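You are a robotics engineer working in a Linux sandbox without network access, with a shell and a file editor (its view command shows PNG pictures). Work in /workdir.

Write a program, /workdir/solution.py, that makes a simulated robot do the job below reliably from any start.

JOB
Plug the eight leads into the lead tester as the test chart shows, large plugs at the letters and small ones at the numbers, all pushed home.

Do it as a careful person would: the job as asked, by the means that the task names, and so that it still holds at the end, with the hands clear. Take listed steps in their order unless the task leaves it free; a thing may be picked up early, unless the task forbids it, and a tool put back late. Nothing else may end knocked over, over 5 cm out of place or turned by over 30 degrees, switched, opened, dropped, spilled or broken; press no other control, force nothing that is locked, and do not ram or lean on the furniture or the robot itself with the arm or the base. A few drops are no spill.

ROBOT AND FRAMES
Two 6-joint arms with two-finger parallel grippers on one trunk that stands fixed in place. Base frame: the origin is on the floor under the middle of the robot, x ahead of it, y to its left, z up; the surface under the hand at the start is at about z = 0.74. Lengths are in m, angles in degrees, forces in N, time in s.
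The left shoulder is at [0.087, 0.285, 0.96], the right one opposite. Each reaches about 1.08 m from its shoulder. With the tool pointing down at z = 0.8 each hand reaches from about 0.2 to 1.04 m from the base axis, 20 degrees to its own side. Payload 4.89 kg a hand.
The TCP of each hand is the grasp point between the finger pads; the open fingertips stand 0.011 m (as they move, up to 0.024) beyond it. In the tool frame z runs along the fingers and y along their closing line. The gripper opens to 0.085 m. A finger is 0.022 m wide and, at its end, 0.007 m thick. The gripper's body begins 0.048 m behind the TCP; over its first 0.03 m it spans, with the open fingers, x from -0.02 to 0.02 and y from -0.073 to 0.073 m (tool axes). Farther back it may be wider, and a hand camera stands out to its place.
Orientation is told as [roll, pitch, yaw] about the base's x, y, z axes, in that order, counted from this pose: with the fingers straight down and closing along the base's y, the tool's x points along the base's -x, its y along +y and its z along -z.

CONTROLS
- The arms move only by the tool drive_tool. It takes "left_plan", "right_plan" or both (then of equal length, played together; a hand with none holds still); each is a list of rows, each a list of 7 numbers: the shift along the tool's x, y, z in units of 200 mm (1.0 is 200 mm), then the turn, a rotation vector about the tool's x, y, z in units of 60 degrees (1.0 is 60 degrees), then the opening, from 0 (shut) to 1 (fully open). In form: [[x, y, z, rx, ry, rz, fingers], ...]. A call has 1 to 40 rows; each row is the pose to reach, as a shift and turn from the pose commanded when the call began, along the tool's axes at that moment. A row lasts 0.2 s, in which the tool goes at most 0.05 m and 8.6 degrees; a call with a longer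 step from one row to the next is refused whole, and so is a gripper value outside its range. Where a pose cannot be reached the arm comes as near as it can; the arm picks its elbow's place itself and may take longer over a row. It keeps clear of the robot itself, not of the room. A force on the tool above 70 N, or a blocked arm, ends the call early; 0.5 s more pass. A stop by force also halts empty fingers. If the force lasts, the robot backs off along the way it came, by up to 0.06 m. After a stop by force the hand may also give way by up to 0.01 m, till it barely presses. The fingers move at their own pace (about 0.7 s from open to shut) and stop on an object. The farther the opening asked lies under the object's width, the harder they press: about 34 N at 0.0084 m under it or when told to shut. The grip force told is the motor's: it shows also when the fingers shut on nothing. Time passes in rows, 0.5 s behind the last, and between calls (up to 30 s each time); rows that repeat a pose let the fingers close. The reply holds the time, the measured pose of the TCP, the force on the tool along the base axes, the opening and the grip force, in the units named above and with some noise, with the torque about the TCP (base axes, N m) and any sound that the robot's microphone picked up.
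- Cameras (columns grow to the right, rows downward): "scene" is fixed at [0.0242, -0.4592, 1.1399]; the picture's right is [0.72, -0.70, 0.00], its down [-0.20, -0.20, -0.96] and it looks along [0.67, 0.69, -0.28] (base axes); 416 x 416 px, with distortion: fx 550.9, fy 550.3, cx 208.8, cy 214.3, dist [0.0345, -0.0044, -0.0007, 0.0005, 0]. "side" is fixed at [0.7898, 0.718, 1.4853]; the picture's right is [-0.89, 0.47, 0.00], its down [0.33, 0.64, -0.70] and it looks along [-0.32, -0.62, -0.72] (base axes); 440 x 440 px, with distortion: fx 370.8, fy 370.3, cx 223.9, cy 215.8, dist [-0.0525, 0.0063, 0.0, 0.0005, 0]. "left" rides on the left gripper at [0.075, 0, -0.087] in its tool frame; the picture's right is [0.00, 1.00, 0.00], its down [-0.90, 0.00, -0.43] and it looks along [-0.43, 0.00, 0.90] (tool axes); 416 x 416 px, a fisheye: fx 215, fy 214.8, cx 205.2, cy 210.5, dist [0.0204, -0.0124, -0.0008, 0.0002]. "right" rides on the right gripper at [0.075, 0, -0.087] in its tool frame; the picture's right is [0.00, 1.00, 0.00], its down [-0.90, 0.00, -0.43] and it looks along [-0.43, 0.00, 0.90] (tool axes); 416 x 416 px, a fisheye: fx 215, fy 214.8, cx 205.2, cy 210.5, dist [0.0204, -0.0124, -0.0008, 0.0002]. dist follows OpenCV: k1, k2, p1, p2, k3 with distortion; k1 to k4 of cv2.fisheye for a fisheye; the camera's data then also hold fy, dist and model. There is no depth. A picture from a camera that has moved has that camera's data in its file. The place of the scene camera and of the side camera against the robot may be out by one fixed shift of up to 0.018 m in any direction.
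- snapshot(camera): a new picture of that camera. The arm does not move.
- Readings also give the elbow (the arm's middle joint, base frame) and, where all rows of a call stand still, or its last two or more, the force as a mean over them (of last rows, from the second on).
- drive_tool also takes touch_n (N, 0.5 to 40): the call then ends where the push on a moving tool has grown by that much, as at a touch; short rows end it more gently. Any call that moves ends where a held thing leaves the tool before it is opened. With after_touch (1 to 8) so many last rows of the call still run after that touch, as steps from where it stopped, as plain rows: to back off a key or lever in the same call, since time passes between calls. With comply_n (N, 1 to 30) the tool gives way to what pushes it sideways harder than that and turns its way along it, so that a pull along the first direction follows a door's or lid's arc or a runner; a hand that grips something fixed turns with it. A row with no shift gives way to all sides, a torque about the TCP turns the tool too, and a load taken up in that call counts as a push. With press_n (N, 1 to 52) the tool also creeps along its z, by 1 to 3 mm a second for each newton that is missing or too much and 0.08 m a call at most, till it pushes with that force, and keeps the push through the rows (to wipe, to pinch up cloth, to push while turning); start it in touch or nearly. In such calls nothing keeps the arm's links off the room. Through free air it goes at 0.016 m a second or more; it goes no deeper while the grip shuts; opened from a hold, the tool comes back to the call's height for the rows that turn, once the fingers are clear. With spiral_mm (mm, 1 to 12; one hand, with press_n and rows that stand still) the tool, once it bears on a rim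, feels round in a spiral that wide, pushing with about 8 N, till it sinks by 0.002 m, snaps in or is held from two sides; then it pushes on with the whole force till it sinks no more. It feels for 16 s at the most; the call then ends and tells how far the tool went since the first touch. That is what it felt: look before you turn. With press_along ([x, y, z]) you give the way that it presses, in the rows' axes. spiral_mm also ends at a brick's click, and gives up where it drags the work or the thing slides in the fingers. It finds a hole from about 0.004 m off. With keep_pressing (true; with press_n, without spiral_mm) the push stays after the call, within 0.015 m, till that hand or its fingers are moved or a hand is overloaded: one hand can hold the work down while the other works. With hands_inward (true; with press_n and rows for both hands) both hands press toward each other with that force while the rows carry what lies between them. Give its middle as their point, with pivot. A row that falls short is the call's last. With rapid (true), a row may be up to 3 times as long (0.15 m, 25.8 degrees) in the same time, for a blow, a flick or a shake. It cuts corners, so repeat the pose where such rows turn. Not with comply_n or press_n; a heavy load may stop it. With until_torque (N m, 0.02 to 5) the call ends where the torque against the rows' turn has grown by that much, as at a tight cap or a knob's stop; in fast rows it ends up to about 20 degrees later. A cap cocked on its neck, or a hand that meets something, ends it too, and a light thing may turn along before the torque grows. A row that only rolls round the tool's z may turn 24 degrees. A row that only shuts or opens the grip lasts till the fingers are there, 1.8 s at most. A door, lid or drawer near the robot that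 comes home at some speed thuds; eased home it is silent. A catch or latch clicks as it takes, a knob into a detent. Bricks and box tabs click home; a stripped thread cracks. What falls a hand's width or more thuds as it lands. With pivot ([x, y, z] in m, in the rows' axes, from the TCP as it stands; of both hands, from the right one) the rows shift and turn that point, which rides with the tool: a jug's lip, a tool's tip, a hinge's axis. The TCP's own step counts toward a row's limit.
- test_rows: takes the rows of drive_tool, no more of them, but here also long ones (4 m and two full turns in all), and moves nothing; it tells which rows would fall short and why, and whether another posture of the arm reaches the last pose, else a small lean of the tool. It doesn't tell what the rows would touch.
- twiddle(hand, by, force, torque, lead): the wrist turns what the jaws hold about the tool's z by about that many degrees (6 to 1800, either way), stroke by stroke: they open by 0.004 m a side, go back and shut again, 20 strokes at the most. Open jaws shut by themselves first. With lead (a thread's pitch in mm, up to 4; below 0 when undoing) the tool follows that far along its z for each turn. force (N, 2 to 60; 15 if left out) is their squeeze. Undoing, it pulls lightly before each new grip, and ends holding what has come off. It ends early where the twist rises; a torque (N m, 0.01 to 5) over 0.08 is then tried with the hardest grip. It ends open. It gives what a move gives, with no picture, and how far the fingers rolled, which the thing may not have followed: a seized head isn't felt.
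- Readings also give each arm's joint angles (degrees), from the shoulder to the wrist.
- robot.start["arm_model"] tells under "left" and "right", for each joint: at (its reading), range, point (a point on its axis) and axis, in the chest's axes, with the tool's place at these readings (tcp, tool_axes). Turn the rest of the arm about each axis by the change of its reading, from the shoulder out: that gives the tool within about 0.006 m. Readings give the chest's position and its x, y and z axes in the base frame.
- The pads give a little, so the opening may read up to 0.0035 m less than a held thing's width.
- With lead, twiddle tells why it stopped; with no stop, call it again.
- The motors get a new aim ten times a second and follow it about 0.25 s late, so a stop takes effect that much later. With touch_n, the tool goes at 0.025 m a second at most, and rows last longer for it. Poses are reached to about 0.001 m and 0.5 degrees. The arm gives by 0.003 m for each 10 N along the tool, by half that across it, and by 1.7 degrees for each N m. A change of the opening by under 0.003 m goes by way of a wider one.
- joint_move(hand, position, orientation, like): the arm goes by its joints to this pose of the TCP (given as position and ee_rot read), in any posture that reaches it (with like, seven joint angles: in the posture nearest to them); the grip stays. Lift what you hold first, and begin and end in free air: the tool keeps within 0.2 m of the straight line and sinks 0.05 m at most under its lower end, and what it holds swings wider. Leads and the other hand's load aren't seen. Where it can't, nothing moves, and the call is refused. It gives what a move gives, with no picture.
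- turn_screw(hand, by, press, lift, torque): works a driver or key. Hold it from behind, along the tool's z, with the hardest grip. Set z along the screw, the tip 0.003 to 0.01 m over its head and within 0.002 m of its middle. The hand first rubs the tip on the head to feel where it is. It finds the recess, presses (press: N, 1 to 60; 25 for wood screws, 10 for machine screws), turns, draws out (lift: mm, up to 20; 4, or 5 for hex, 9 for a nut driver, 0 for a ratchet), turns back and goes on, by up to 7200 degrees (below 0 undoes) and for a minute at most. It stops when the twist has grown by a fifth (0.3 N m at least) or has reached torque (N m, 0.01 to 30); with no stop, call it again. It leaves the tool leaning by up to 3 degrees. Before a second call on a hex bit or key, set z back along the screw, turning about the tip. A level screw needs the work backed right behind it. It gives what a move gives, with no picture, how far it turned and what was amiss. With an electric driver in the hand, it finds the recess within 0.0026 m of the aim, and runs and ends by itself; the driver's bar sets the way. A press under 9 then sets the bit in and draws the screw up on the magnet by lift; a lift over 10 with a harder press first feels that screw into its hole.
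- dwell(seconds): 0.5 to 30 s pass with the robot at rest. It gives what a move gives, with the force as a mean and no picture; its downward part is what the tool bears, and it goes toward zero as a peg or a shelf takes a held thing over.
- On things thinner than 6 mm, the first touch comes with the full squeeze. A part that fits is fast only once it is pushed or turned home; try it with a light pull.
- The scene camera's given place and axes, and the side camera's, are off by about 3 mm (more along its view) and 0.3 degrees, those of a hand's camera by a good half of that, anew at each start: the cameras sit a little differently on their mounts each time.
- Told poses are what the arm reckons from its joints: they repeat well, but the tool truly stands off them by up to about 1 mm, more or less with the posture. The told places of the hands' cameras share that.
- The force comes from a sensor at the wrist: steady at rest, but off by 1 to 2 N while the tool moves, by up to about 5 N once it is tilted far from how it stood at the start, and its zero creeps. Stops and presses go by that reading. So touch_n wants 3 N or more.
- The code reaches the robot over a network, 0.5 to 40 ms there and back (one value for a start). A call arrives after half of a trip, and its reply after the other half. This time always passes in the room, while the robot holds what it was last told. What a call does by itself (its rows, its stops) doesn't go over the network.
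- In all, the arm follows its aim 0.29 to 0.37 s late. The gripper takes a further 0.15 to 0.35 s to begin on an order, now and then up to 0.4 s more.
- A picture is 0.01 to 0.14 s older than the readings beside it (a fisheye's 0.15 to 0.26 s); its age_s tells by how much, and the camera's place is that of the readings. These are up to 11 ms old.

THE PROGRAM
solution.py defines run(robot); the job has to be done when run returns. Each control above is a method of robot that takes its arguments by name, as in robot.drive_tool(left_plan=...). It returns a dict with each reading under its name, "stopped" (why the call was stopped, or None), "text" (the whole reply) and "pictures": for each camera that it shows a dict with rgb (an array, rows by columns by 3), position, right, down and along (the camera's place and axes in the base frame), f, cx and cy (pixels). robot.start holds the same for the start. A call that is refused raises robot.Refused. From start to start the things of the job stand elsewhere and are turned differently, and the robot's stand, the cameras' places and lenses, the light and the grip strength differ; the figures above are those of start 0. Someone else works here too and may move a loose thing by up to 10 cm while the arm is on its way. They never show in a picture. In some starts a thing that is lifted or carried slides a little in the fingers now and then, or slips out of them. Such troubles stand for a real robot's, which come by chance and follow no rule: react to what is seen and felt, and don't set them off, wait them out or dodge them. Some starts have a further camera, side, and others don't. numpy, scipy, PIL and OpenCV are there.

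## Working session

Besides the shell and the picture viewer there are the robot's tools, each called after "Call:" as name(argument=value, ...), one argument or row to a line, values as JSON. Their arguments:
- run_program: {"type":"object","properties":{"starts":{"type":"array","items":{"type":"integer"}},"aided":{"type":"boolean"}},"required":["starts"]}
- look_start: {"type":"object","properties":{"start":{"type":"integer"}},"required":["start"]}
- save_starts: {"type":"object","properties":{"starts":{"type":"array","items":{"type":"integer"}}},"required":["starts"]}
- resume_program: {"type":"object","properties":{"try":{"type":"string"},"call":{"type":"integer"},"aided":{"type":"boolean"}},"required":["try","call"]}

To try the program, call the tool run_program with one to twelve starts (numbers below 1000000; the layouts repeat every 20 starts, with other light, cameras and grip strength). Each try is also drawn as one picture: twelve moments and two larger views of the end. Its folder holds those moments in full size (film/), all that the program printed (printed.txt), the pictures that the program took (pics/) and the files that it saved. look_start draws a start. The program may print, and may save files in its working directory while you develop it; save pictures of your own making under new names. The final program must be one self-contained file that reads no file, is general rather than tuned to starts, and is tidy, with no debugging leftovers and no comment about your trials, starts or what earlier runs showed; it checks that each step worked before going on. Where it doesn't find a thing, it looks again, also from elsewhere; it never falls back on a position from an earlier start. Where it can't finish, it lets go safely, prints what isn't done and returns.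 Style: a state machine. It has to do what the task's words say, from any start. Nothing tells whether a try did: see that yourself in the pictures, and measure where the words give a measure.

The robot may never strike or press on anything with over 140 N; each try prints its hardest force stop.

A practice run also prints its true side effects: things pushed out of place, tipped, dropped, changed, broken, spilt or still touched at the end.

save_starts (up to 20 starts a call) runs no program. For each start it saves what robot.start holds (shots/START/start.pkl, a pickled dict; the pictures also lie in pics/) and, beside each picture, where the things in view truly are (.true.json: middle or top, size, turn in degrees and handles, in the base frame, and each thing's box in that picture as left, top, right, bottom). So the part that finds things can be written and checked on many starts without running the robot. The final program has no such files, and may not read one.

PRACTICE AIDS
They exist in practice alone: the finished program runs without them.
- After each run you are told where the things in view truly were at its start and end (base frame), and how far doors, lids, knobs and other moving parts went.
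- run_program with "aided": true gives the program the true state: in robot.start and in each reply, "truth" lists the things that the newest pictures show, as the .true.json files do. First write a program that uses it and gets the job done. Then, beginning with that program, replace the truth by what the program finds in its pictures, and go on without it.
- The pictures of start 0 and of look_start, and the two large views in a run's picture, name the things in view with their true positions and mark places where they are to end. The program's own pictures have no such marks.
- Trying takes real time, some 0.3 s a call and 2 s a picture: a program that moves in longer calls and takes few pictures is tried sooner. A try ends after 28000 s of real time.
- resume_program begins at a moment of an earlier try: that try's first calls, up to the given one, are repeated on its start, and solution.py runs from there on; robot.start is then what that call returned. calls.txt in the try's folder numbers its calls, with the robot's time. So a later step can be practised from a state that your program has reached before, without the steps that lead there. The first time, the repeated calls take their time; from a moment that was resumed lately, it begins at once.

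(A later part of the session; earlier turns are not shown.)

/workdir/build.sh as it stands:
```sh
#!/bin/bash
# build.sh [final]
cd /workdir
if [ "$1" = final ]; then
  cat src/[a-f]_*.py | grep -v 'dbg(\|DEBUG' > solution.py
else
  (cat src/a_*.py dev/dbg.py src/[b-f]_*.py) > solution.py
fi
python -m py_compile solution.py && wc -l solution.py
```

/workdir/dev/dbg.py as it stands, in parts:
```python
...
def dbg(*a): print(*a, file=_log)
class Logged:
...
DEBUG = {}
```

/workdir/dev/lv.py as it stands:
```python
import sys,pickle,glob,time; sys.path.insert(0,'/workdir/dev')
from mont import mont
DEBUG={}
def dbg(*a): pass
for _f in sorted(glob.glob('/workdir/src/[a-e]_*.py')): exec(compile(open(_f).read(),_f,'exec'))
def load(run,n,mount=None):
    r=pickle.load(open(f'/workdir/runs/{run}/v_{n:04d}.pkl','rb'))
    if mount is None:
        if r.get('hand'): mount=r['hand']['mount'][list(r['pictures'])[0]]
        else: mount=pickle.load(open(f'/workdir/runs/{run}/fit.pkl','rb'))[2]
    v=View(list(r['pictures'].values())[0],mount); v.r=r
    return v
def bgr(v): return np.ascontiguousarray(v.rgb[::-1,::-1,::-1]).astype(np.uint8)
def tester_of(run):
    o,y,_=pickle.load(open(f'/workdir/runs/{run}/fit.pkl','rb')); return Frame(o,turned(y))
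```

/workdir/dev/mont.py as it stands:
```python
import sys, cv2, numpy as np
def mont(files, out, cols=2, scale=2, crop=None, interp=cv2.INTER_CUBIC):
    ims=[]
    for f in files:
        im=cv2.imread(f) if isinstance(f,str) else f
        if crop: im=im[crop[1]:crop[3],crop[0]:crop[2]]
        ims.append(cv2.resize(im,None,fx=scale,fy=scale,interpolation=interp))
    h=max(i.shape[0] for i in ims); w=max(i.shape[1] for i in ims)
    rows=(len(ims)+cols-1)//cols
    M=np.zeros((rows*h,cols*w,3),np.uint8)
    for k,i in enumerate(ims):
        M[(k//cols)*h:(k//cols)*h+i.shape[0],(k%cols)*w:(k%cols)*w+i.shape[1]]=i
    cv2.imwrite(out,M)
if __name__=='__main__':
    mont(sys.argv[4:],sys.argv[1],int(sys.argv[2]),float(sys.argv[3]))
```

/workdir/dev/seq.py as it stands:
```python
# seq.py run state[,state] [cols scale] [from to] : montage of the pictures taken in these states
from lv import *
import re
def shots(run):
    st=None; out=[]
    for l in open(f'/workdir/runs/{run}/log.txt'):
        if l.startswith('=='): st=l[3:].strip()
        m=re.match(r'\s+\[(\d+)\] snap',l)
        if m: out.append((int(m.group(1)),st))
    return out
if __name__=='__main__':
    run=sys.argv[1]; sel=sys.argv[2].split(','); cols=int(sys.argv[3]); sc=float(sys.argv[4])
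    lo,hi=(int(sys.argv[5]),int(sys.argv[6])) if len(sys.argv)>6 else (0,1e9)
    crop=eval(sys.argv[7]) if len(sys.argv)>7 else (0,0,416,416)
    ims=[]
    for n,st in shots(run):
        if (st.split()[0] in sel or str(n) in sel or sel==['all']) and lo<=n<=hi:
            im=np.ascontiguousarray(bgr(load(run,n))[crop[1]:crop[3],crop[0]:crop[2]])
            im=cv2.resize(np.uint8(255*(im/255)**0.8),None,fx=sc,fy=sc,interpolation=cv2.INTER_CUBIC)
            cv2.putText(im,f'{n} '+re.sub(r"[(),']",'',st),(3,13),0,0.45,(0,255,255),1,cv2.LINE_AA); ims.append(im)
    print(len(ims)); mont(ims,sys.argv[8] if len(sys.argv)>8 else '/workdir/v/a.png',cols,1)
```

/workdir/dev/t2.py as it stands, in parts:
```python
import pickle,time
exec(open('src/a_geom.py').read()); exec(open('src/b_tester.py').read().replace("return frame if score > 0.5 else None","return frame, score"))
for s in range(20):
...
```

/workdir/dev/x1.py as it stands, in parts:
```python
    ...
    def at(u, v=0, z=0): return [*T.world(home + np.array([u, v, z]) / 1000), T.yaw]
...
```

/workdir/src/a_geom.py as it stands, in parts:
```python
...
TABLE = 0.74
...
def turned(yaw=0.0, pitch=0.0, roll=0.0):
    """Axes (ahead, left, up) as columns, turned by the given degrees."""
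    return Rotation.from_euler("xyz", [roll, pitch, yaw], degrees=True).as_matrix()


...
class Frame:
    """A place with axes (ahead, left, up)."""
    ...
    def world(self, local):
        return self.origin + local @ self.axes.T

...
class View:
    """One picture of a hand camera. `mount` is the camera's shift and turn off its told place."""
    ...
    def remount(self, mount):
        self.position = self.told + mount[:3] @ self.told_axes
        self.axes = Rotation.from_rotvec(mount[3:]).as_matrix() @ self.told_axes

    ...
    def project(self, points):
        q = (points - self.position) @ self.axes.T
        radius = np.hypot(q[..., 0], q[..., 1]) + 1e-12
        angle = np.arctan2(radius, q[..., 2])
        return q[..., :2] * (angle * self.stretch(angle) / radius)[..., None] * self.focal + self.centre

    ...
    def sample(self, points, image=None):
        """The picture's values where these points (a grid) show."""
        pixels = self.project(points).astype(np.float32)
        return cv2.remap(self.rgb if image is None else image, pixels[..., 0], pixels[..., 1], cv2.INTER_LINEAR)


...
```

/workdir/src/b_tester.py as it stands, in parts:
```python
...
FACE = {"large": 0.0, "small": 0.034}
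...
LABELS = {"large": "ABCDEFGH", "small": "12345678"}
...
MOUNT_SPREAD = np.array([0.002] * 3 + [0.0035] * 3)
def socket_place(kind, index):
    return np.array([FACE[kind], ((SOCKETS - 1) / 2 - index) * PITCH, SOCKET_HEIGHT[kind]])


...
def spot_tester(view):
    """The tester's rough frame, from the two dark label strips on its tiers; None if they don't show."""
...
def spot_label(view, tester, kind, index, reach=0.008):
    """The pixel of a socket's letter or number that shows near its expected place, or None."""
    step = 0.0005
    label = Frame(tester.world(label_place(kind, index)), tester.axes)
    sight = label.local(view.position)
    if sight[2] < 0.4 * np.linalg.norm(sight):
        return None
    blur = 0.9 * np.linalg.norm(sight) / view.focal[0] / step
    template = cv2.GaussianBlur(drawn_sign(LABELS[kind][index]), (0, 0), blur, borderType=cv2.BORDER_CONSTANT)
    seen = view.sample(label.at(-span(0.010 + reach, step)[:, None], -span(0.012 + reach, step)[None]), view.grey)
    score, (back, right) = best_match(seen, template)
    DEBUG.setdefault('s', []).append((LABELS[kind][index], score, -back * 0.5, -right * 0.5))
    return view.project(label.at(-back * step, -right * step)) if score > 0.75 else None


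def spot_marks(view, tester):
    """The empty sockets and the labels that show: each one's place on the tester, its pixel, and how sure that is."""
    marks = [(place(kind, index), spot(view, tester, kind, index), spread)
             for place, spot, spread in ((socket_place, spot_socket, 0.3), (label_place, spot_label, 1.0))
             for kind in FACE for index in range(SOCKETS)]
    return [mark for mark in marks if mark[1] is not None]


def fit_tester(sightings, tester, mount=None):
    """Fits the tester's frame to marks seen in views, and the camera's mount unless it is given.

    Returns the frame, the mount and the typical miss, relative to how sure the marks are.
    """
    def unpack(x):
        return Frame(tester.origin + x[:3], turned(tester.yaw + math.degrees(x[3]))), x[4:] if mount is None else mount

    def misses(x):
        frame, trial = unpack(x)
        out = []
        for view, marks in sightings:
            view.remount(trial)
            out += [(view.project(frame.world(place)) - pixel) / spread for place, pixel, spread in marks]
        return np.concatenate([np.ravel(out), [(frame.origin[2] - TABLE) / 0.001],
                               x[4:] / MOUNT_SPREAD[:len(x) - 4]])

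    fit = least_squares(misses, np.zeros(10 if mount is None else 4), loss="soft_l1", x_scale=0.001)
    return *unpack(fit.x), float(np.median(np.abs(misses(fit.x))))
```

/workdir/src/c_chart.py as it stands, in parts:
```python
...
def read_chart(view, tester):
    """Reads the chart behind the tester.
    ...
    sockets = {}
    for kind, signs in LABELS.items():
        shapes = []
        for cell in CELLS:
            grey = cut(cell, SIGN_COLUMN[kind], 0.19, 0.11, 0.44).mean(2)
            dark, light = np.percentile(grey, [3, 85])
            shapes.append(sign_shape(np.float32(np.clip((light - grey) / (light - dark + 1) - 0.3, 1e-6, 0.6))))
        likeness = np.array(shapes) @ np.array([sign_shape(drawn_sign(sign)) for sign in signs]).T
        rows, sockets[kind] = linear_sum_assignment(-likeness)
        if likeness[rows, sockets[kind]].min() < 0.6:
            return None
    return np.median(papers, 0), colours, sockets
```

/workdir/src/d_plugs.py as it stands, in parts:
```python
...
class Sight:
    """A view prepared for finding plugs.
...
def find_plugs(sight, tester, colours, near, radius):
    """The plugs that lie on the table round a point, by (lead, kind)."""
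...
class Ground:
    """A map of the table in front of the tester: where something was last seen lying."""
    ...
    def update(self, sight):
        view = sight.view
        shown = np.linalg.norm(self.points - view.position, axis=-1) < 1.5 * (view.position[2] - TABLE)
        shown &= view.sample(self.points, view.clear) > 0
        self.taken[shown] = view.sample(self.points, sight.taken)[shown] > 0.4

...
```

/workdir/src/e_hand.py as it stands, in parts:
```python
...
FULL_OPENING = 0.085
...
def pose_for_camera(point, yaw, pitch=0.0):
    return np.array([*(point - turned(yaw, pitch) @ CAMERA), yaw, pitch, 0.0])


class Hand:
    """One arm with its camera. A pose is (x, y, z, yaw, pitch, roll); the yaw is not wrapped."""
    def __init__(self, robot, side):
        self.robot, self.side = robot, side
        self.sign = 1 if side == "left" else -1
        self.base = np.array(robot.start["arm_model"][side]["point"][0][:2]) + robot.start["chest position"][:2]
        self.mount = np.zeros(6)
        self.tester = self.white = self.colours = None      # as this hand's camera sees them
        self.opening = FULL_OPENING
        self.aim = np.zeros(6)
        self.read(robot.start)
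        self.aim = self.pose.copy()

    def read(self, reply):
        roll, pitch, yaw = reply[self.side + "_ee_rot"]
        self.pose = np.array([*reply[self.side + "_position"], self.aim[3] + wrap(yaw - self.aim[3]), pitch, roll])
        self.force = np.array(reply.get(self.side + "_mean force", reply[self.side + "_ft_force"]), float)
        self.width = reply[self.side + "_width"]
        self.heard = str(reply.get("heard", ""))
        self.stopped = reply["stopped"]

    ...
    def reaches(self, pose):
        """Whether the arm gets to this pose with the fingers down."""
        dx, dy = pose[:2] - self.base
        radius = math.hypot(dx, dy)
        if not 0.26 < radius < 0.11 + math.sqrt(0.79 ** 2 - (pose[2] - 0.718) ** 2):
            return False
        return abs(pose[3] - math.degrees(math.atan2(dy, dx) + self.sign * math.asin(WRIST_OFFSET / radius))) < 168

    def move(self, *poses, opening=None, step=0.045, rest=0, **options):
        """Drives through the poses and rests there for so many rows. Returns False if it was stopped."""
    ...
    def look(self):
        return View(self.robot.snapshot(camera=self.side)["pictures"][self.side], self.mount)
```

Call:
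resume_program(
  try="011_start8",
  call=51,
)

```text
start 8: the program ran to its end; ended at 172 s after 51 calls; force stops 0; side effects: black test lead large is still touched; picture: runs/012_start8/film.png
truly, at the start (base frame, m): red test lead middle [0.413, 0.201, 0.743]; red lead large plug middle [0.513, 0.215, 0.747], turned -104.0 degrees; red lead small plug middle [0.458, 0.198, 0.746], turned -104.0 degrees; orange test lead middle [0.345, -0.204, 0.743]; orange lead large plug middle [0.446, -0.224, 0.747], turned -107.0 degrees; orange lead small plug middle [0.39, -0.238, 0.746], turned -108.0 degrees; yellow test lead middle [0.336, -0.005, 0.743]; yellow lead large plug middle [0.438, -0.016, 0.747], turned -103.0 degrees; yellow lead small plug middle [0.383, -0.035, 0.746], turned -103.0 degrees; green test lead middle [0.304, -0.123, 0.743]; green lead large plug middle [0.401, -0.157, 0.747], turned -116.0 degrees; green lead small plug middle [0.344, -0.163, 0.746], turned -116.0 degrees; blue test lead middle [0.312, 0.202, 0.743]; blue lead large plug middle [0.4, 0.254, 0.747], turned -66.0 degrees; blue lead small plug middle [0.368, 0.207, 0.746], turned -66.0 degrees; purple test lead middle [0.382, -0.087, 0.743]
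truly, at the end (base frame, m): red test lead middle [0.413, 0.201, 0.743]; red lead large plug middle [0.513, 0.215, 0.747], turned -104.0 degrees; red lead small plug middle [0.458, 0.198, 0.746], turned -104.0 degrees; orange test lead middle [0.345, -0.204, 0.743]; orange lead large plug middle [0.446, -0.224, 0.747], turned -107.0 degrees; orange lead small plug middle [0.39, -0.238, 0.746], turned -108.0 degrees; yellow test lead middle [0.336, -0.005, 0.743]; yellow lead large plug middle [0.438, -0.016, 0.747], turned -103.0 degrees; yellow lead small plug middle [0.383, -0.035, 0.746], turned -103.0 degrees; green test lead middle [0.304, -0.123, 0.743]; green lead large plug middle [0.401, -0.157, 0.747], turned -116.0 degrees; green lead small plug middle [0.344, -0.163, 0.746], turned -116.0 degrees; blue test lead middle [0.312, 0.202, 0.743]; blue lead large plug middle [0.4, 0.254, 0.747], turned -66.0 degrees; blue lead small plug middle [0.368, 0.207, 0.746], turned -66.0 degrees; purple test lead middle [0.382, -0.087, 0.743]
gate 0 0 [-11.9   0.4   0.3] [-0.5 -0.1 -0. ] 0.02  
  spiral [0.5 0.1 0.8] [-6.8 -1.1  0.4] 0.02 snap stopped in row 2 (left hand): it sank and bears again, or is held from two sides; the commanded pose is now the measured one
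  rest [0.5 0.1 0.8] [-1.8 -0.4  0.1] 0.02  
gate 3 0 [-12.8   2.5  -0.2] [-0.3  0.1  0.2] 0.02  
  spiral [ 0.5 -0.2  1.1] [-7.4 -0.3  0.1] 0.02 snap stopped in row 2 (left hand): it sank and bears again, or is held from two sides; the commanded pose is now the measured one
t: 118.7
left_position: [0.5383, 0.0235, 0.7813]
left_ee_rot: [0.0, 2.5, -9.9]
left_ft_force: [-2.9, -0.4, 1.1]
left_mean force: [-7.37, 0.98, 0.13]
left_torque: [-0.02, -0.03, 0.01]
left_width: 0.02
left_gripper_force: 41.5
left_joint angles: [26.9, 34.9, 0.0, 101.0, 133.5, 89.3, 17.0]
left_elbow: [0.274, 0.304, 1.309]
right_position: [0.4994, -0.6202, 1.2003]
right_ee_rot: [0.1, -0.1, 0.0]
right_ft_force: [0.3, 0.0, -0.1]
right_mean force: [0.35, 0.27, -0.01]
right_torque: [0.01, 0.04, -0.01]
right_width: 0.0851
right_gripper_force: 0.1
right_joint angles: [-40.7, -3.2, 0.0, 84.7, 81.5, 89.9, -40.7]
right_elbow: [0.046, -0.3988, 1.384]
left joints allow a turn about the tool's z of: [190.0
  rest [ 0.5 -0.2  1.1] [-1.3 -0.4  0.1] 0.02  
gate 0 -3 [-11.9  -0.1  -3.2] [-0.3  0.1  0.2] 0.02  
  spiral [ 0.5 -0.4  1.2] [-7.5 -0.   0.3] 0.02 snap stopped in row 2 (left hand): it sank and bears again, or is held from two sides; the commanded pose is now the measured one
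  rest [ 0.5 -0.4  1.2] [-1.8 -0.2 -0.1] 0.02  
gate -2.5 2.5 [-12.3  -1.8   2.2] [-0.3  0.2 -0.2] 0.02  
  spiral [ 0.4 -1.   1.3] [-7.3  0.6 -0.4] 0.02 snap stopped in row 2 (left hand): it sank and bears again, or is held from two sides; the commanded pose is now the measured one
  rest [ 0.4 -1.   1.3] [-1.4  0.  -0.1] 0.02  
push -11 [-10.9  17.1  -0.3] [-0.2 -0.  -0.1] 0.02  
push -10 [-10.3  16.8  -0.4] [-1.7  0.5 -0.2] 0.02  
push -9 [-10.2  16.9  -0.4] [-4.7 -0.7  0.4] 0.02  
push -8 [-10.1  16.9  -0.5] [-7.5  0.3  0.9] 0.02  
push -7 [-10.   16.9  -0.5] [-11.2  -0.1   1.5] 0.02  
push -6 [-9.9 16.9 -0.7] [-14.3   0.4   2. ] 0.02  
push -5 [-9.9 16.8 -0.9] [-17.    1.5   2.6] 0.02  
push -4 [-9.8 16.7 -0.9] [-19.5   0.3   1.3] 0.02  
push -3 [-9.6 16.5 -0.9] [-21.9   1.    1.6] 0.02  
push -2 [-9.4 16.5 -1.1] [-23.4  -0.6   1.7] 0.02
```

```bash
cd /workdir; grep -v "^pull" runs/012_start8/log.txt | cut -c1-230 | head -32
```

```text
  [1] t=96.2 (2s) l n=3  p=[0.5231, 0.026, 0.7794] r=[0.3, 0.0, -9.9] F=[-0.23, 0.29, 0.44] w=0.02  
  [2] t=97.5 (2s) l n=3  p=[0.5262, 0.0262, 0.7805] r=[-0.2, -0.1, -9.9] F=[-0.5, -0.02, -0.04] w=0.02  
  [3] t=101.3 (7s) l n=2 {'press_n': 15, 'spiral_mm': 6, 'press_along': [-1, 0, 0]} p=[0.5384, 0.0238, 0.781] r=[-0.8, 2.2, -10.0] F=[-6.86, 0.11, 0.38] w=0.02 snap stopped in row 2 (left hand): it sank and bears again, or is held
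  [4] t=102.5 (2s) l n=3  p=[0.5384, 0.0238, 0.781] r=[-0.8, 2.2, -10.0] F=[-1.85, -0.11, 0.08] w=0.02  
  [5] t=103.8 (2s) l n=3  p=[0.5376, 0.0236, 0.7804] r=[0.0, 0.4, -10.0] F=[-0.48, -0.08, -1.24] w=0.02  
  [6] t=105.0 (1s) l n=3  p=[0.5376, 0.0236, 0.7803] r=[0.0, 0.2, -10.0] F=[1.23, -1.67, -1.0] w=0.02  
  [7] t=106.3 (1s) l n=3  p=[0.5376, 0.0236, 0.7803] r=[0.0, 0.2, -10.0] F=[1.72, -1.91, -1.01] w=0.02  
  [8] t=107.5 (1s) l n=3  p=[0.5375, 0.0236, 0.7803] r=[0.0, 0.1, -10.0] F=[6.06, -1.75, -3.97] w=0.02  
  [9] t=108.8 (2s) l n=3  p=[0.5372, 0.0237, 0.7802] r=[0.0, 0.0, -10.0] F=[7.69, -2.94, -4.66] w=0.02  
  [10] t=109.7 (1s) l n=1  p=[0.5238, 0.0261, 0.7817] r=[0.1, 0.2, -10.0] F=[0.2, -0.2, 0.2] w=0.02 pop 
  [11] t=110.9 (2s) l n=3  p=[0.5245, 0.0295, 0.7801] r=[0.1, 0.3, -10.0] F=[0.01, -0.47, 0.12] w=0.02  
  [12] t=112.2 (2s) l n=3  p=[0.5257, 0.0284, 0.78] r=[-0.1, -0.2, -10.0] F=[-0.28, 0.1, 0.18] w=0.02  
  [13] t=118.7 (12s) l n=2 {'press_n': 15, 'spiral_mm': 6, 'press_along': [-1, 0, 0]} p=[0.5383, 0.0235, 0.7813] r=[0.0, 2.5, -9.9] F=[-7.37, 0.98, 0.13] w=0.02 snap stopped in row 2 (left hand): it sank and bears again, or is hel
  [14] t=120.0 (2s) l n=3  p=[0.5383, 0.0235, 0.7813] r=[0.1, 2.5, -9.9] F=[-1.33, -0.21, 0.11] w=0.02  
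  [15] t=121.2 (2s) l n=3  p=[0.5377, 0.0235, 0.7804] r=[0.3, 0.2, -9.9] F=[-0.45, 0.08, -1.24] w=0.02  
  [16] t=122.5 (1s) l n=3  p=[0.5376, 0.0235, 0.7803] r=[0.2, 0.1, -10.0] F=[1.63, -1.57, -3.09] w=0.02  
  [17] t=123.8 (1s) l n=3  p=[0.5376, 0.0235, 0.7803] r=[0.2, 0.1, -10.0] F=[2.11, -1.85, -3.38] w=0.02  
  [18] t=125.0 (1s) l n=3  p=[0.5375, 0.0235, 0.7803] r=[0.2, -0.1, -9.9] F=[5.56, -1.41, -4.36] w=0.02  
  [19] t=126.3 (2s) l n=3  p=[0.5373, 0.0236, 0.7803] r=[0.2, -0.2, -9.9] F=[7.4, -2.45, -4.99] w=0.02  
  [20] t=127.1 (1s) l n=1  p=[0.5234, 0.0262, 0.7812] r=[0.2, 0.1, -9.9] F=[0.0, -0.6, -0.2] w=0.02 pop 
  [21] t=128.4 (2s) l n=3  p=[0.5233, 0.026, 0.7768] r=[0.3, 0.1, -9.9] F=[-0.05, -0.25, 0.01] w=0.02  
  [22] t=129.6 (2s) l n=3  p=[0.5261, 0.0257, 0.777] r=[-0.4, -0.1, -9.9] F=[-0.31, 0.13, 0.19] w=0.02  
  [23] t=135.7 (13s) l n=2 {'press_n': 15, 'spiral_mm': 6, 'press_along': [-1, 0, 0]} p=[0.5383, 0.0233, 0.7814] r=[0.2, 2.4, -9.8] F=[-7.38, 1.24, 0.34] w=0.02 snap stopped in row 2 (left hand): it sank and bears again, or is hel
  [24] t=137.0 (3s) l n=3  p=[0.5383, 0.0233, 0.7814] r=[0.3, 2.3, -9.8] F=[-1.8, 0.15, -0.06] w=0.02  
  [25] t=138.2 (2s) l n=3  p=[0.5376, 0.0234, 0.7803] r=[-0.1, -0.1, -9.8] F=[-1.25, 0.57, -1.43] w=0.02  
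  [26] t=139.5 (2s) l n=3  p=[0.5376, 0.0234, 0.7803] r=[-0.1, -0.1, -9.8] F=[-1.65, 0.56, -1.84] w=0.02  
  [27] t=140.7 (2s) l n=3  p=[0.5375, 0.0234, 0.7803] r=[-0.1, -0.3, -9.7] F=[2.74, 0.23, -3.56] w=0.02  
  [28] t=142.0 (2s) l n=3  p=[0.5374, 0.0235, 0.7802] r=[-0.2, -0.4, -9.8] F=[5.7, -0.97, -4.27] w=0.02  
  [29] t=143.2 (2s) l n=3  p=[0.5369, 0.0237, 0.7803] r=[-0.2, -0.4, -9.8] F=[6.55, -1.7, -4.45] w=0.02  
  [30] t=144.1 (2s) l n=1  p=[0.523, 0.0257, 0.7814] r=[-0.2, -0.2, -9.8] F=[0.6, -0.4, -0.1] w=0.02 pop 
  [31] t=145.3 (2s) l n=3  p=[0.5228, 0.0233, 0.7822] r=[-0.2, -0.2, -9.8] F=[0.03, 0.32, -0.35] w=0.02  
  [32] t=146.6 (2s) l n=3  p=[0.5254, 0.0241, 0.7824] r=[0.3, 0.0, -9.8] F=[-0.28, 0.23, -0.23] w=0.02  
```

```bash
cd /workdir/dev; cat > t12.py <<'E'
from lv import *
from seq import shots
ims=[]
cases=[('011_start8',7,0,.145),('011_start8',6,-48,.165),('011_start8',4,8,.185),('011_start8',0,-32,.145),('011_start8',2,-24,.165),('011_start8',1,0,.145),('011_start8',3,32,.185),('011_start3',4,-16,.185),('011_start3',2,-24,.185),('011_start3',6,-32,.185),('011_start3',7,0,.165)]
for run,lead,ang,L in cases:
    S=shots(run); k=[i for i,(n,st) in enumerate(S) if st==f"present ({lead}, 'large')"][-1]
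    sock=[2,5,0,7,1,4,6,3][lead]
    best=None
    for n,st in S[k+1:k+3]:
        if st.startswith('inspect'): break
        v=load(run,n); h=v.r['hand']; T=Frame(h['tester'][0],turned(h['tester'][1]))
        lane=Frame([*T.world(socket_place('large',sock)-[0.028,0,0])[:2],TABLE+0.003],turned(T.yaw+ang))
        d=np.linalg.norm((lane.at(-0.12)-v.position)[:2])
        if best is None or d<best[0]: best=(d,v,lane,n)
    _,v,lane,n=best
    step=0.001; a=np.arange(0.05,-0.26,-step); b=np.arange(0.14,-0.10,-step)
    im=v.sample(lane.at(a[:,None],b[None])); im=np.uint8(255*np.clip(im/np.percentile(im,99.5),0,1)**0.8)[...,::-1].copy()
    for x in np.arange(0,-0.26,-0.05):
        for y in (-0.05,0,0.05,0.1): cv2.circle(im,(int((0.14-y)/step),int((0.05-x)/step)),1,(255,255,0),-1)
    cv2.circle(im,(140,int((0.05+L)/step)),5,(0,0,255),1)
    cv2.putText(im,f'{n} {"ROYGBUPK"[lead]} {ang} {L}',(3,13),0,0.45,(0,255,255),1,cv2.LINE_AA); ims.append(im)
mont(ims,'/workdir/v/a.png',6,1)
E
python t12.py
```

```text
(no output)
```

View /workdir/v/a.png

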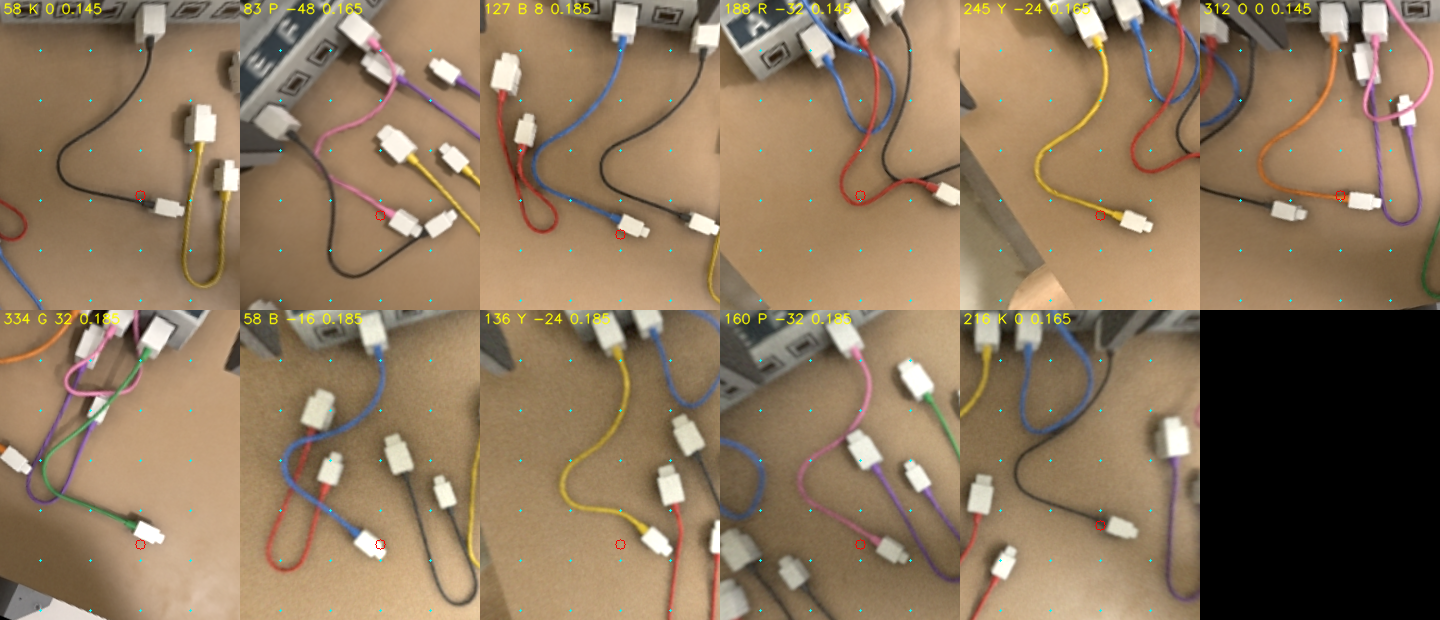

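```bash
cd /workdir/dev; python - <<'E'
import json
d=json.load(open('/workdir/shots/3/pics/000_left.true.json'))
print(type(d), len(d)); 
for x in (d if isinstance(d,list) else d.get('things',d)): print(str(x)[:230])
E
```

```text
<class 'dict'> 2
{'name': 'red test lead', 'centre': [0.369, 0.241, 0.743], 'corners': [[0.317, 0.254, 0.742], [0.444, 0.209, 0.747], [0.444, 0.209, 0.747], [0.329, 0.275, 0.742]], 'top_z': 0.748, 'box': [192, 0, 236, 57]}
{'name': 'red lead large plug', 'centre': [0.462, 0.198, 0.747], 'size': [0.02, 0.015, 0.046], 'yaw': -121.0, 'tilt': 90, 'foot_top_z': [0.74, 0.755], 'box': [177, 55, 197, 79]}
{'name': 'red lead small plug', 'centre': [0.404, 0.198, 0.746], 'size': [0.015, 0.012, 0.04], 'yaw': -121.0, 'tilt': 90, 'foot_top_z': [0.74, 0.752], 'box': [179, 29, 194, 48]}
{'name': 'orange test lead', 'centre': [0.413, -0.173, 0.743], 'corners': [[0.361, -0.17, 0.742], [0.491, -0.191, 0.747], [0.491, -0.191, 0.747], [0.371, -0.147, 0.742]], 'top_z': 0.748, 'box': [8, 50, 44, 117]}
{'name': 'orange lead large plug', 'centre': [0.511, -0.199, 0.747], 'size': [0.02, 0.015, 0.046], 'yaw': -112.0, 'tilt': 90, 'foot_top_z': [0.74, 0.755], 'box': [14, 108, 29, 133]}
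{'name': 'orange lead small plug', 'centre': [0.457, -0.21, 0.746], 'size': [0.015, 0.012, 0.04], 'yaw': -111.0, 'tilt': 90, 'foot_top_z': [0.74, 0.752], 'box': [10, 89, 24, 111]}
{'name': 'yellow test lead', 'centre': [0.338, 0.056, 0.743], 'corners': [[0.286, 0.051, 0.742], [0.419, 0.04, 0.747], [0.419, 0.04, 0.747], [0.288, 0.073, 0.742]], 'top_z': 0.748, 'box': [90, -6, 131, 59]}
{'name': 'yellow lead large plug', 'centre': [0.437, 0.029, 0.747], 'size': [0.02, 0.015, 0.046], 'yaw': -120.0, 'tilt': 90, 'foot_top_z': [0.74, 0.755], 'box': [89, 53, 110, 79]}
{'name': 'yellow lead small plug', 'centre': [0.38, 0.028, 0.746], 'size': [0.015, 0.012, 0.04], 'yaw': -120.0, 'tilt': 90, 'foot_top_z': [0.74, 0.752], 'box': [91, 29, 109, 50]}
{'name': 'green test lead', 'centre': [0.375, -0.121, 0.743], 'corners': [[0.322, -0.115, 0.742], [0.326, -0.139, 0.742], [0.454, -0.103, 0.747], [0.454, -0.103, 0.747]], 'top_z': 0.748, 'box': [17, 24, 72, 97]}
{'name': 'green lead large plug', 'centre': [0.475, -0.1, 0.747], 'size': [0.02, 0.015, 0.046], 'yaw': -82.0, 'tilt': 90, 'foot_top_z': [0.74, 0.755], 'box': [38, 82, 59, 110]}
{'name': 'green lead small plug', 'centre': [0.429, -0.137, 0.746], 'size': [0.015, 0.012, 0.04], 'yaw': -88.0, 'tilt': 90, 'foot_top_z': [0.74, 0.752], 'box': [29, 68, 46, 92]}
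{'name': 'blue test lead', 'centre': [0.365, 0.306, 0.743], 'corners': [[0.314, 0.323, 0.742], [0.437, 0.268, 0.747], [0.437, 0.268, 0.747], [0.328, 0.343, 0.742]], 'top_z': 0.748, 'box': [223, -1, 279, 58]}
{'name': 'blue lead large plug', 'centre': [0.454, 0.256, 0.747], 'size': [0.02, 0.015, 0.046], 'yaw': -126.0, 'tilt': 90, 'foot_top_z': [0.74, 0.755], 'box': [209, 52, 231, 75]}
{'name': 'blue lead small plug', 'centre': [0.397, 0.26, 0.746], 'size': [0.015, 0.012, 0.04], 'yaw': -126.0, 'tilt': 90, 'foot_top_z': [0.74, 0.752], 'box': [214, 25, 232, 44]}
{'name': 'purple test lead', 'centre': [0.336, -0.046, 0.743], 'corners': [[0.287, -0.04, 0.742], [0.287, -0.065, 0.742], [0.415, -0.027, 0.747], [0.415, -0.027, 0.747]], 'top_z': 0.748, 'box': [40, 1, 100, 72]}
```

```bash
cd /workdir/dev; cat > layouts.py <<'E'
from lv import *
import json
NAMES='red orange yellow green blue purple pink black'.split()
out={}
for s in range(20):
    th={}
    for f in glob.glob(f'/workdir/shots/{s}/pics/*.true.json'):
        for x in json.load(open(f))['things']: th[x['name']]=x
    st=pickle.load(open(f'/workdir/shots/{s}/start.pkl','rb'))
    t=spot_tester(View(st['pictures']['left'],np.zeros(6)))
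    P={}
    for i,n in enumerate(NAMES):
        for k in FACE:
            x=th.get(f'{n} lead {k} plug')
            if x: P[i,k]=np.array([*x['centre'],x['yaw']+90,0,0])
    out[s]=((t.origin,t.yaw),P); print(s,len(P),end='; ')
print([ (k, v.get('size'), v.get('centre')) for k,v in th.items() if 'lead' not in k or 'tester' in k])
pickle.dump(out,open('/workdir/dev/layouts.pkl','wb'))
E
python layouts.py
```

```text
0 10; 1 10; 2 10; 3 10; 4 10; 5 10; 6 10; 7 10; 8 10; 9 10; 10 10; 11 10; 12 10; 13 10; 14 10; 15 10; 16 10; 17 10; 18 10; 19 10; []
```

```bash
cd /workdir; cp -r src dev/src_v2; python - <<'E'
import re
p='src/e_hand.py'; s=open(p).read()
s=s.replace("        self.tester = self.white = self.colours = None      # as this hand's camera sees them\n","        self.white = self.colours = None        # the chart's, as this hand's camera sees them\n")
open(p,'w').write(s)
p='src/b_tester.py'; s=open(p).read()
s=s.replace("    DEBUG.setdefault('s', []).append((LABELS[kind][index], score, -back * 0.5, -right * 0.5))\n","")
old=s[s.index("def fit_tester"):]
new='''def fit_tester(sightings, tester, mount):
    """Fits the tester's frame and the camera's mount to marks seen in views; None if they don't agree."""
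    def unpack(x):
        return Frame(tester.origin + [*x[:2], 0], turned(tester.yaw + math.degrees(x[2]))), mount + x[3:]

    def misses(x):
        frame, trial = unpack(x)
        out = []
        for view, marks in sightings:
            view.remount(trial)
            out += [(view.project(frame.world(place)) - pixel) / spread for place, pixel, spread in marks]
        return np.concatenate([np.ravel(out), trial / MOUNT_SPREAD])

    if sum(len(marks) >= 4 for _, marks in sightings) < 2:
        return None
    fit = least_squares(misses, np.zeros(9), loss="soft_l1", x_scale=0.001)
    dbg('FIT', [len(marks) for _, marks in sightings], unpack(fit.x)[0].origin.round(4), round(unpack(fit.x)[0].yaw, 2), (unpack(fit.x)[1] * 1000).round(1), np.median(np.abs(fit.fun)).round(2))
    return unpack(fit.x) if np.median(np.abs(fit.fun)) < 0.8 else None
'''
s=s.replace(old,new); open(p,'w').write(s)
E
cat > src/f_job.py <<'E'


# ---------------------------------------------------------------- the job

CLEAR = TABLE + 0.16                # an empty hand passes over the tester and the leads at this height
ATTEMPTS = 3


class Job:
    """The state machine. Each state is a method that returns the next one."""

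    def __init__(self, robot):
        self.robot = robot
        self.hands = [Hand(robot, "left"), Hand(robot, "right")]
        self.hand = self.hands[0]
        self.tester = self.sockets = self.ground = None
        self.seen = {}                              # the loose plugs, by (lead, kind)
        self.seated = []
        self.attempts = collections.Counter()
        self.lead = self.kind = self.lane = self.plug = None
        DEBUG['state'] = lambda: dict(mount={h.side: h.mount for h in self.hands}, tester=self.tester and (self.tester.origin, self.tester.yaw), key=self.key, white=self.hand.white, colours=self.hand.colours)

    def run(self):
        state = self.start
        while state:
            dbg('==', state.__name__, self.key)
            state = state()

    @property
    def key(self):
        return self.lead, self.kind

    def may_try(self, what):
        self.attempts[what] += 1
        return self.attempts[what] <= ATTEMPTS

    # ---- moving and looking

    def use(self, hand):
        if hand is not self.hand:
            self.park(self.hand)
            self.hand = hand

    def park(self, hand):
        hand.move([*hand.aim[:2], max(hand.aim[2], CLEAR), hand.aim[3]], [0.5, hand.sign * 0.62, 1.2, 0])

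    def hands_by_turn(self):
        return sorted(self.hands, key=lambda hand: hand is not self.hand)

    def travel(self, pose, **options):
        hand = self.hand
        top = max(CLEAR, min(hand.aim[2], pose[2]))
        path = []
        if hand.aim[2] < top - 0.02:
            path.append([*hand.aim[:2], top, *hand.aim[3:]])
        if pose[2] < top - 0.02:
            path.append([*pose[:2], top, *pose[3:]])
        return hand.move(*path, pose, **options)

    def look_from(self, point, yaw, pitch=0.0):
        self.travel(pose_for_camera(point, yaw, pitch), opening=FULL_OPENING, rest=2)
        return self.hand.look()

    def look_over(self, point):
        """Looks down on the table round a point and notes the plugs there. Returns their keys."""
        point = np.array([*point[:2], TABLE + 0.25])
        while not any(hand.reaches(pose_for_camera(point, 0)) for hand in self.hands):
            point[:2] += 0.05 * (self.tester.at(-0.15) - point)[:2]
        self.use(next(hand for hand in self.hands_by_turn() if hand.reaches(pose_for_camera(point, 0))))
        sight = Sight(self.look_from(point, 0), self.hand.white)
        self.ground.update(sight)
        found = find_plugs(sight, self.tester, self.hand.colours, point, 0.23)
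        found = {key: plug for key, plug in found.items() if key not in self.seated}
        self.seen.update(found)
        return set(found)

    # ---- states: getting to know the place

    def start(self):
        spotted = (spot_tester(View(self.robot.start["pictures"][hand.side], hand.mount)) for hand in self.hands)
        self.tester = next(filter(None, spotted), None)
        self.use(self.hands[1])
        return self.find_tester

    def find_tester(self):
        places = [(self.tester.at(-0.08, 0, 0.36), self.tester.yaw)] if self.tester else []
        places += [(np.array([x, y, TABLE + 0.4]), 0) for x in (0.42, 0.52) for y in (0.1, -0.1, 0.3)]
        for point, yaw in places:
            spotted = self.hand.reaches(pose_for_camera(point, yaw)) and spot_tester(self.look_from(point, yaw))
            if spotted:
                self.tester = spotted
                return self.measure_tester
        return self.finish

    def measure_tester(self):
        sightings = []
        for ahead, left, up, yaw, pitch in [(-0.12, 0.10, 0.18, -45, -15), (-0.12, -0.10, 0.18, 45, -15),
                                            (-0.16, 0, 0.17, 0, -30)]:
            view = self.look_from(self.tester.at(ahead, left, up), self.tester.yaw + yaw, pitch)
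            sightings.append((view, spot_marks(view, self.tester)))
        fit = fit_tester(sightings, self.tester, self.hand.mount)
        if fit is None:
            return self.find_tester if self.may_try("tester") else self.finish
        self.tester, self.hand.mount = fit
        return self.study_chart if self.hand.white is None else self.survey

    def study_chart(self):
        """Each hand reads the chart with its own camera; two readings have to agree."""
        for ahead, left, up in [(-0.14, 0, 0.29), (-0.18, 0.06, 0.27), (-0.18, -0.06, 0.31), (-0.11, 0, 0.33)]:
            reading = read_chart(self.look_from(self.tester.at(ahead, left, up), 0, -62), self.tester)
            dbg('CHART', reading and (reading[0].round(), reading[2]))
            if reading is None:
                continue
            earlier = self.sockets
            self.hand.white, self.hand.colours, self.sockets = reading
            if earlier is None:
                self.use(self.hands[0])
                return self.find_tester
            if earlier == self.sockets:
                return self.survey
        return self.finish

    def survey(self):
        self.ground = Ground(self.tester)
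        for ahead, left in [(-0.12, 0.26), (-0.28, 0.2), (-0.26, -0.05), (-0.26, -0.3), (-0.08, -0.3)]:
            self.look_over(self.tester.at(ahead, left))
        dbg('SEEN', len(self.seen))
        _pk.dump((self.tester.origin, self.tester.yaw, {k: p.pose for k, p in self.seen.items()}, self.ground.taken), open('survey.pkl', 'wb'))
        print(len(self.seen), min(round(p.likeness, 2) for p in self.seen.values()), self.sockets, dict(self.attempts))
        return None

    def finish(self):
        print("gave up")


def run(robot):
    robot = Logged(robot)  # dbg(
    Job(robot).run()
E
python - <<'E'
p='/workdir/src/c_chart.py'; s=open(p).read()
s=s.replace('''        rows, sockets[kind] = linear_sum_assignment(-likeness)
        if likeness[rows, sockets[kind]].min() < 0.6:
            return None
''','''        rows, columns = linear_sum_assignment(-likeness)
        dbg('   signs', likeness[rows, columns].min().round(2))
        if likeness[rows, columns].min() < 0.6:
            return None
        sockets[kind] = columns.tolist()
''')
open(p,'w').write(s)
E
./build.sh
```

```text
784 solution.py
```

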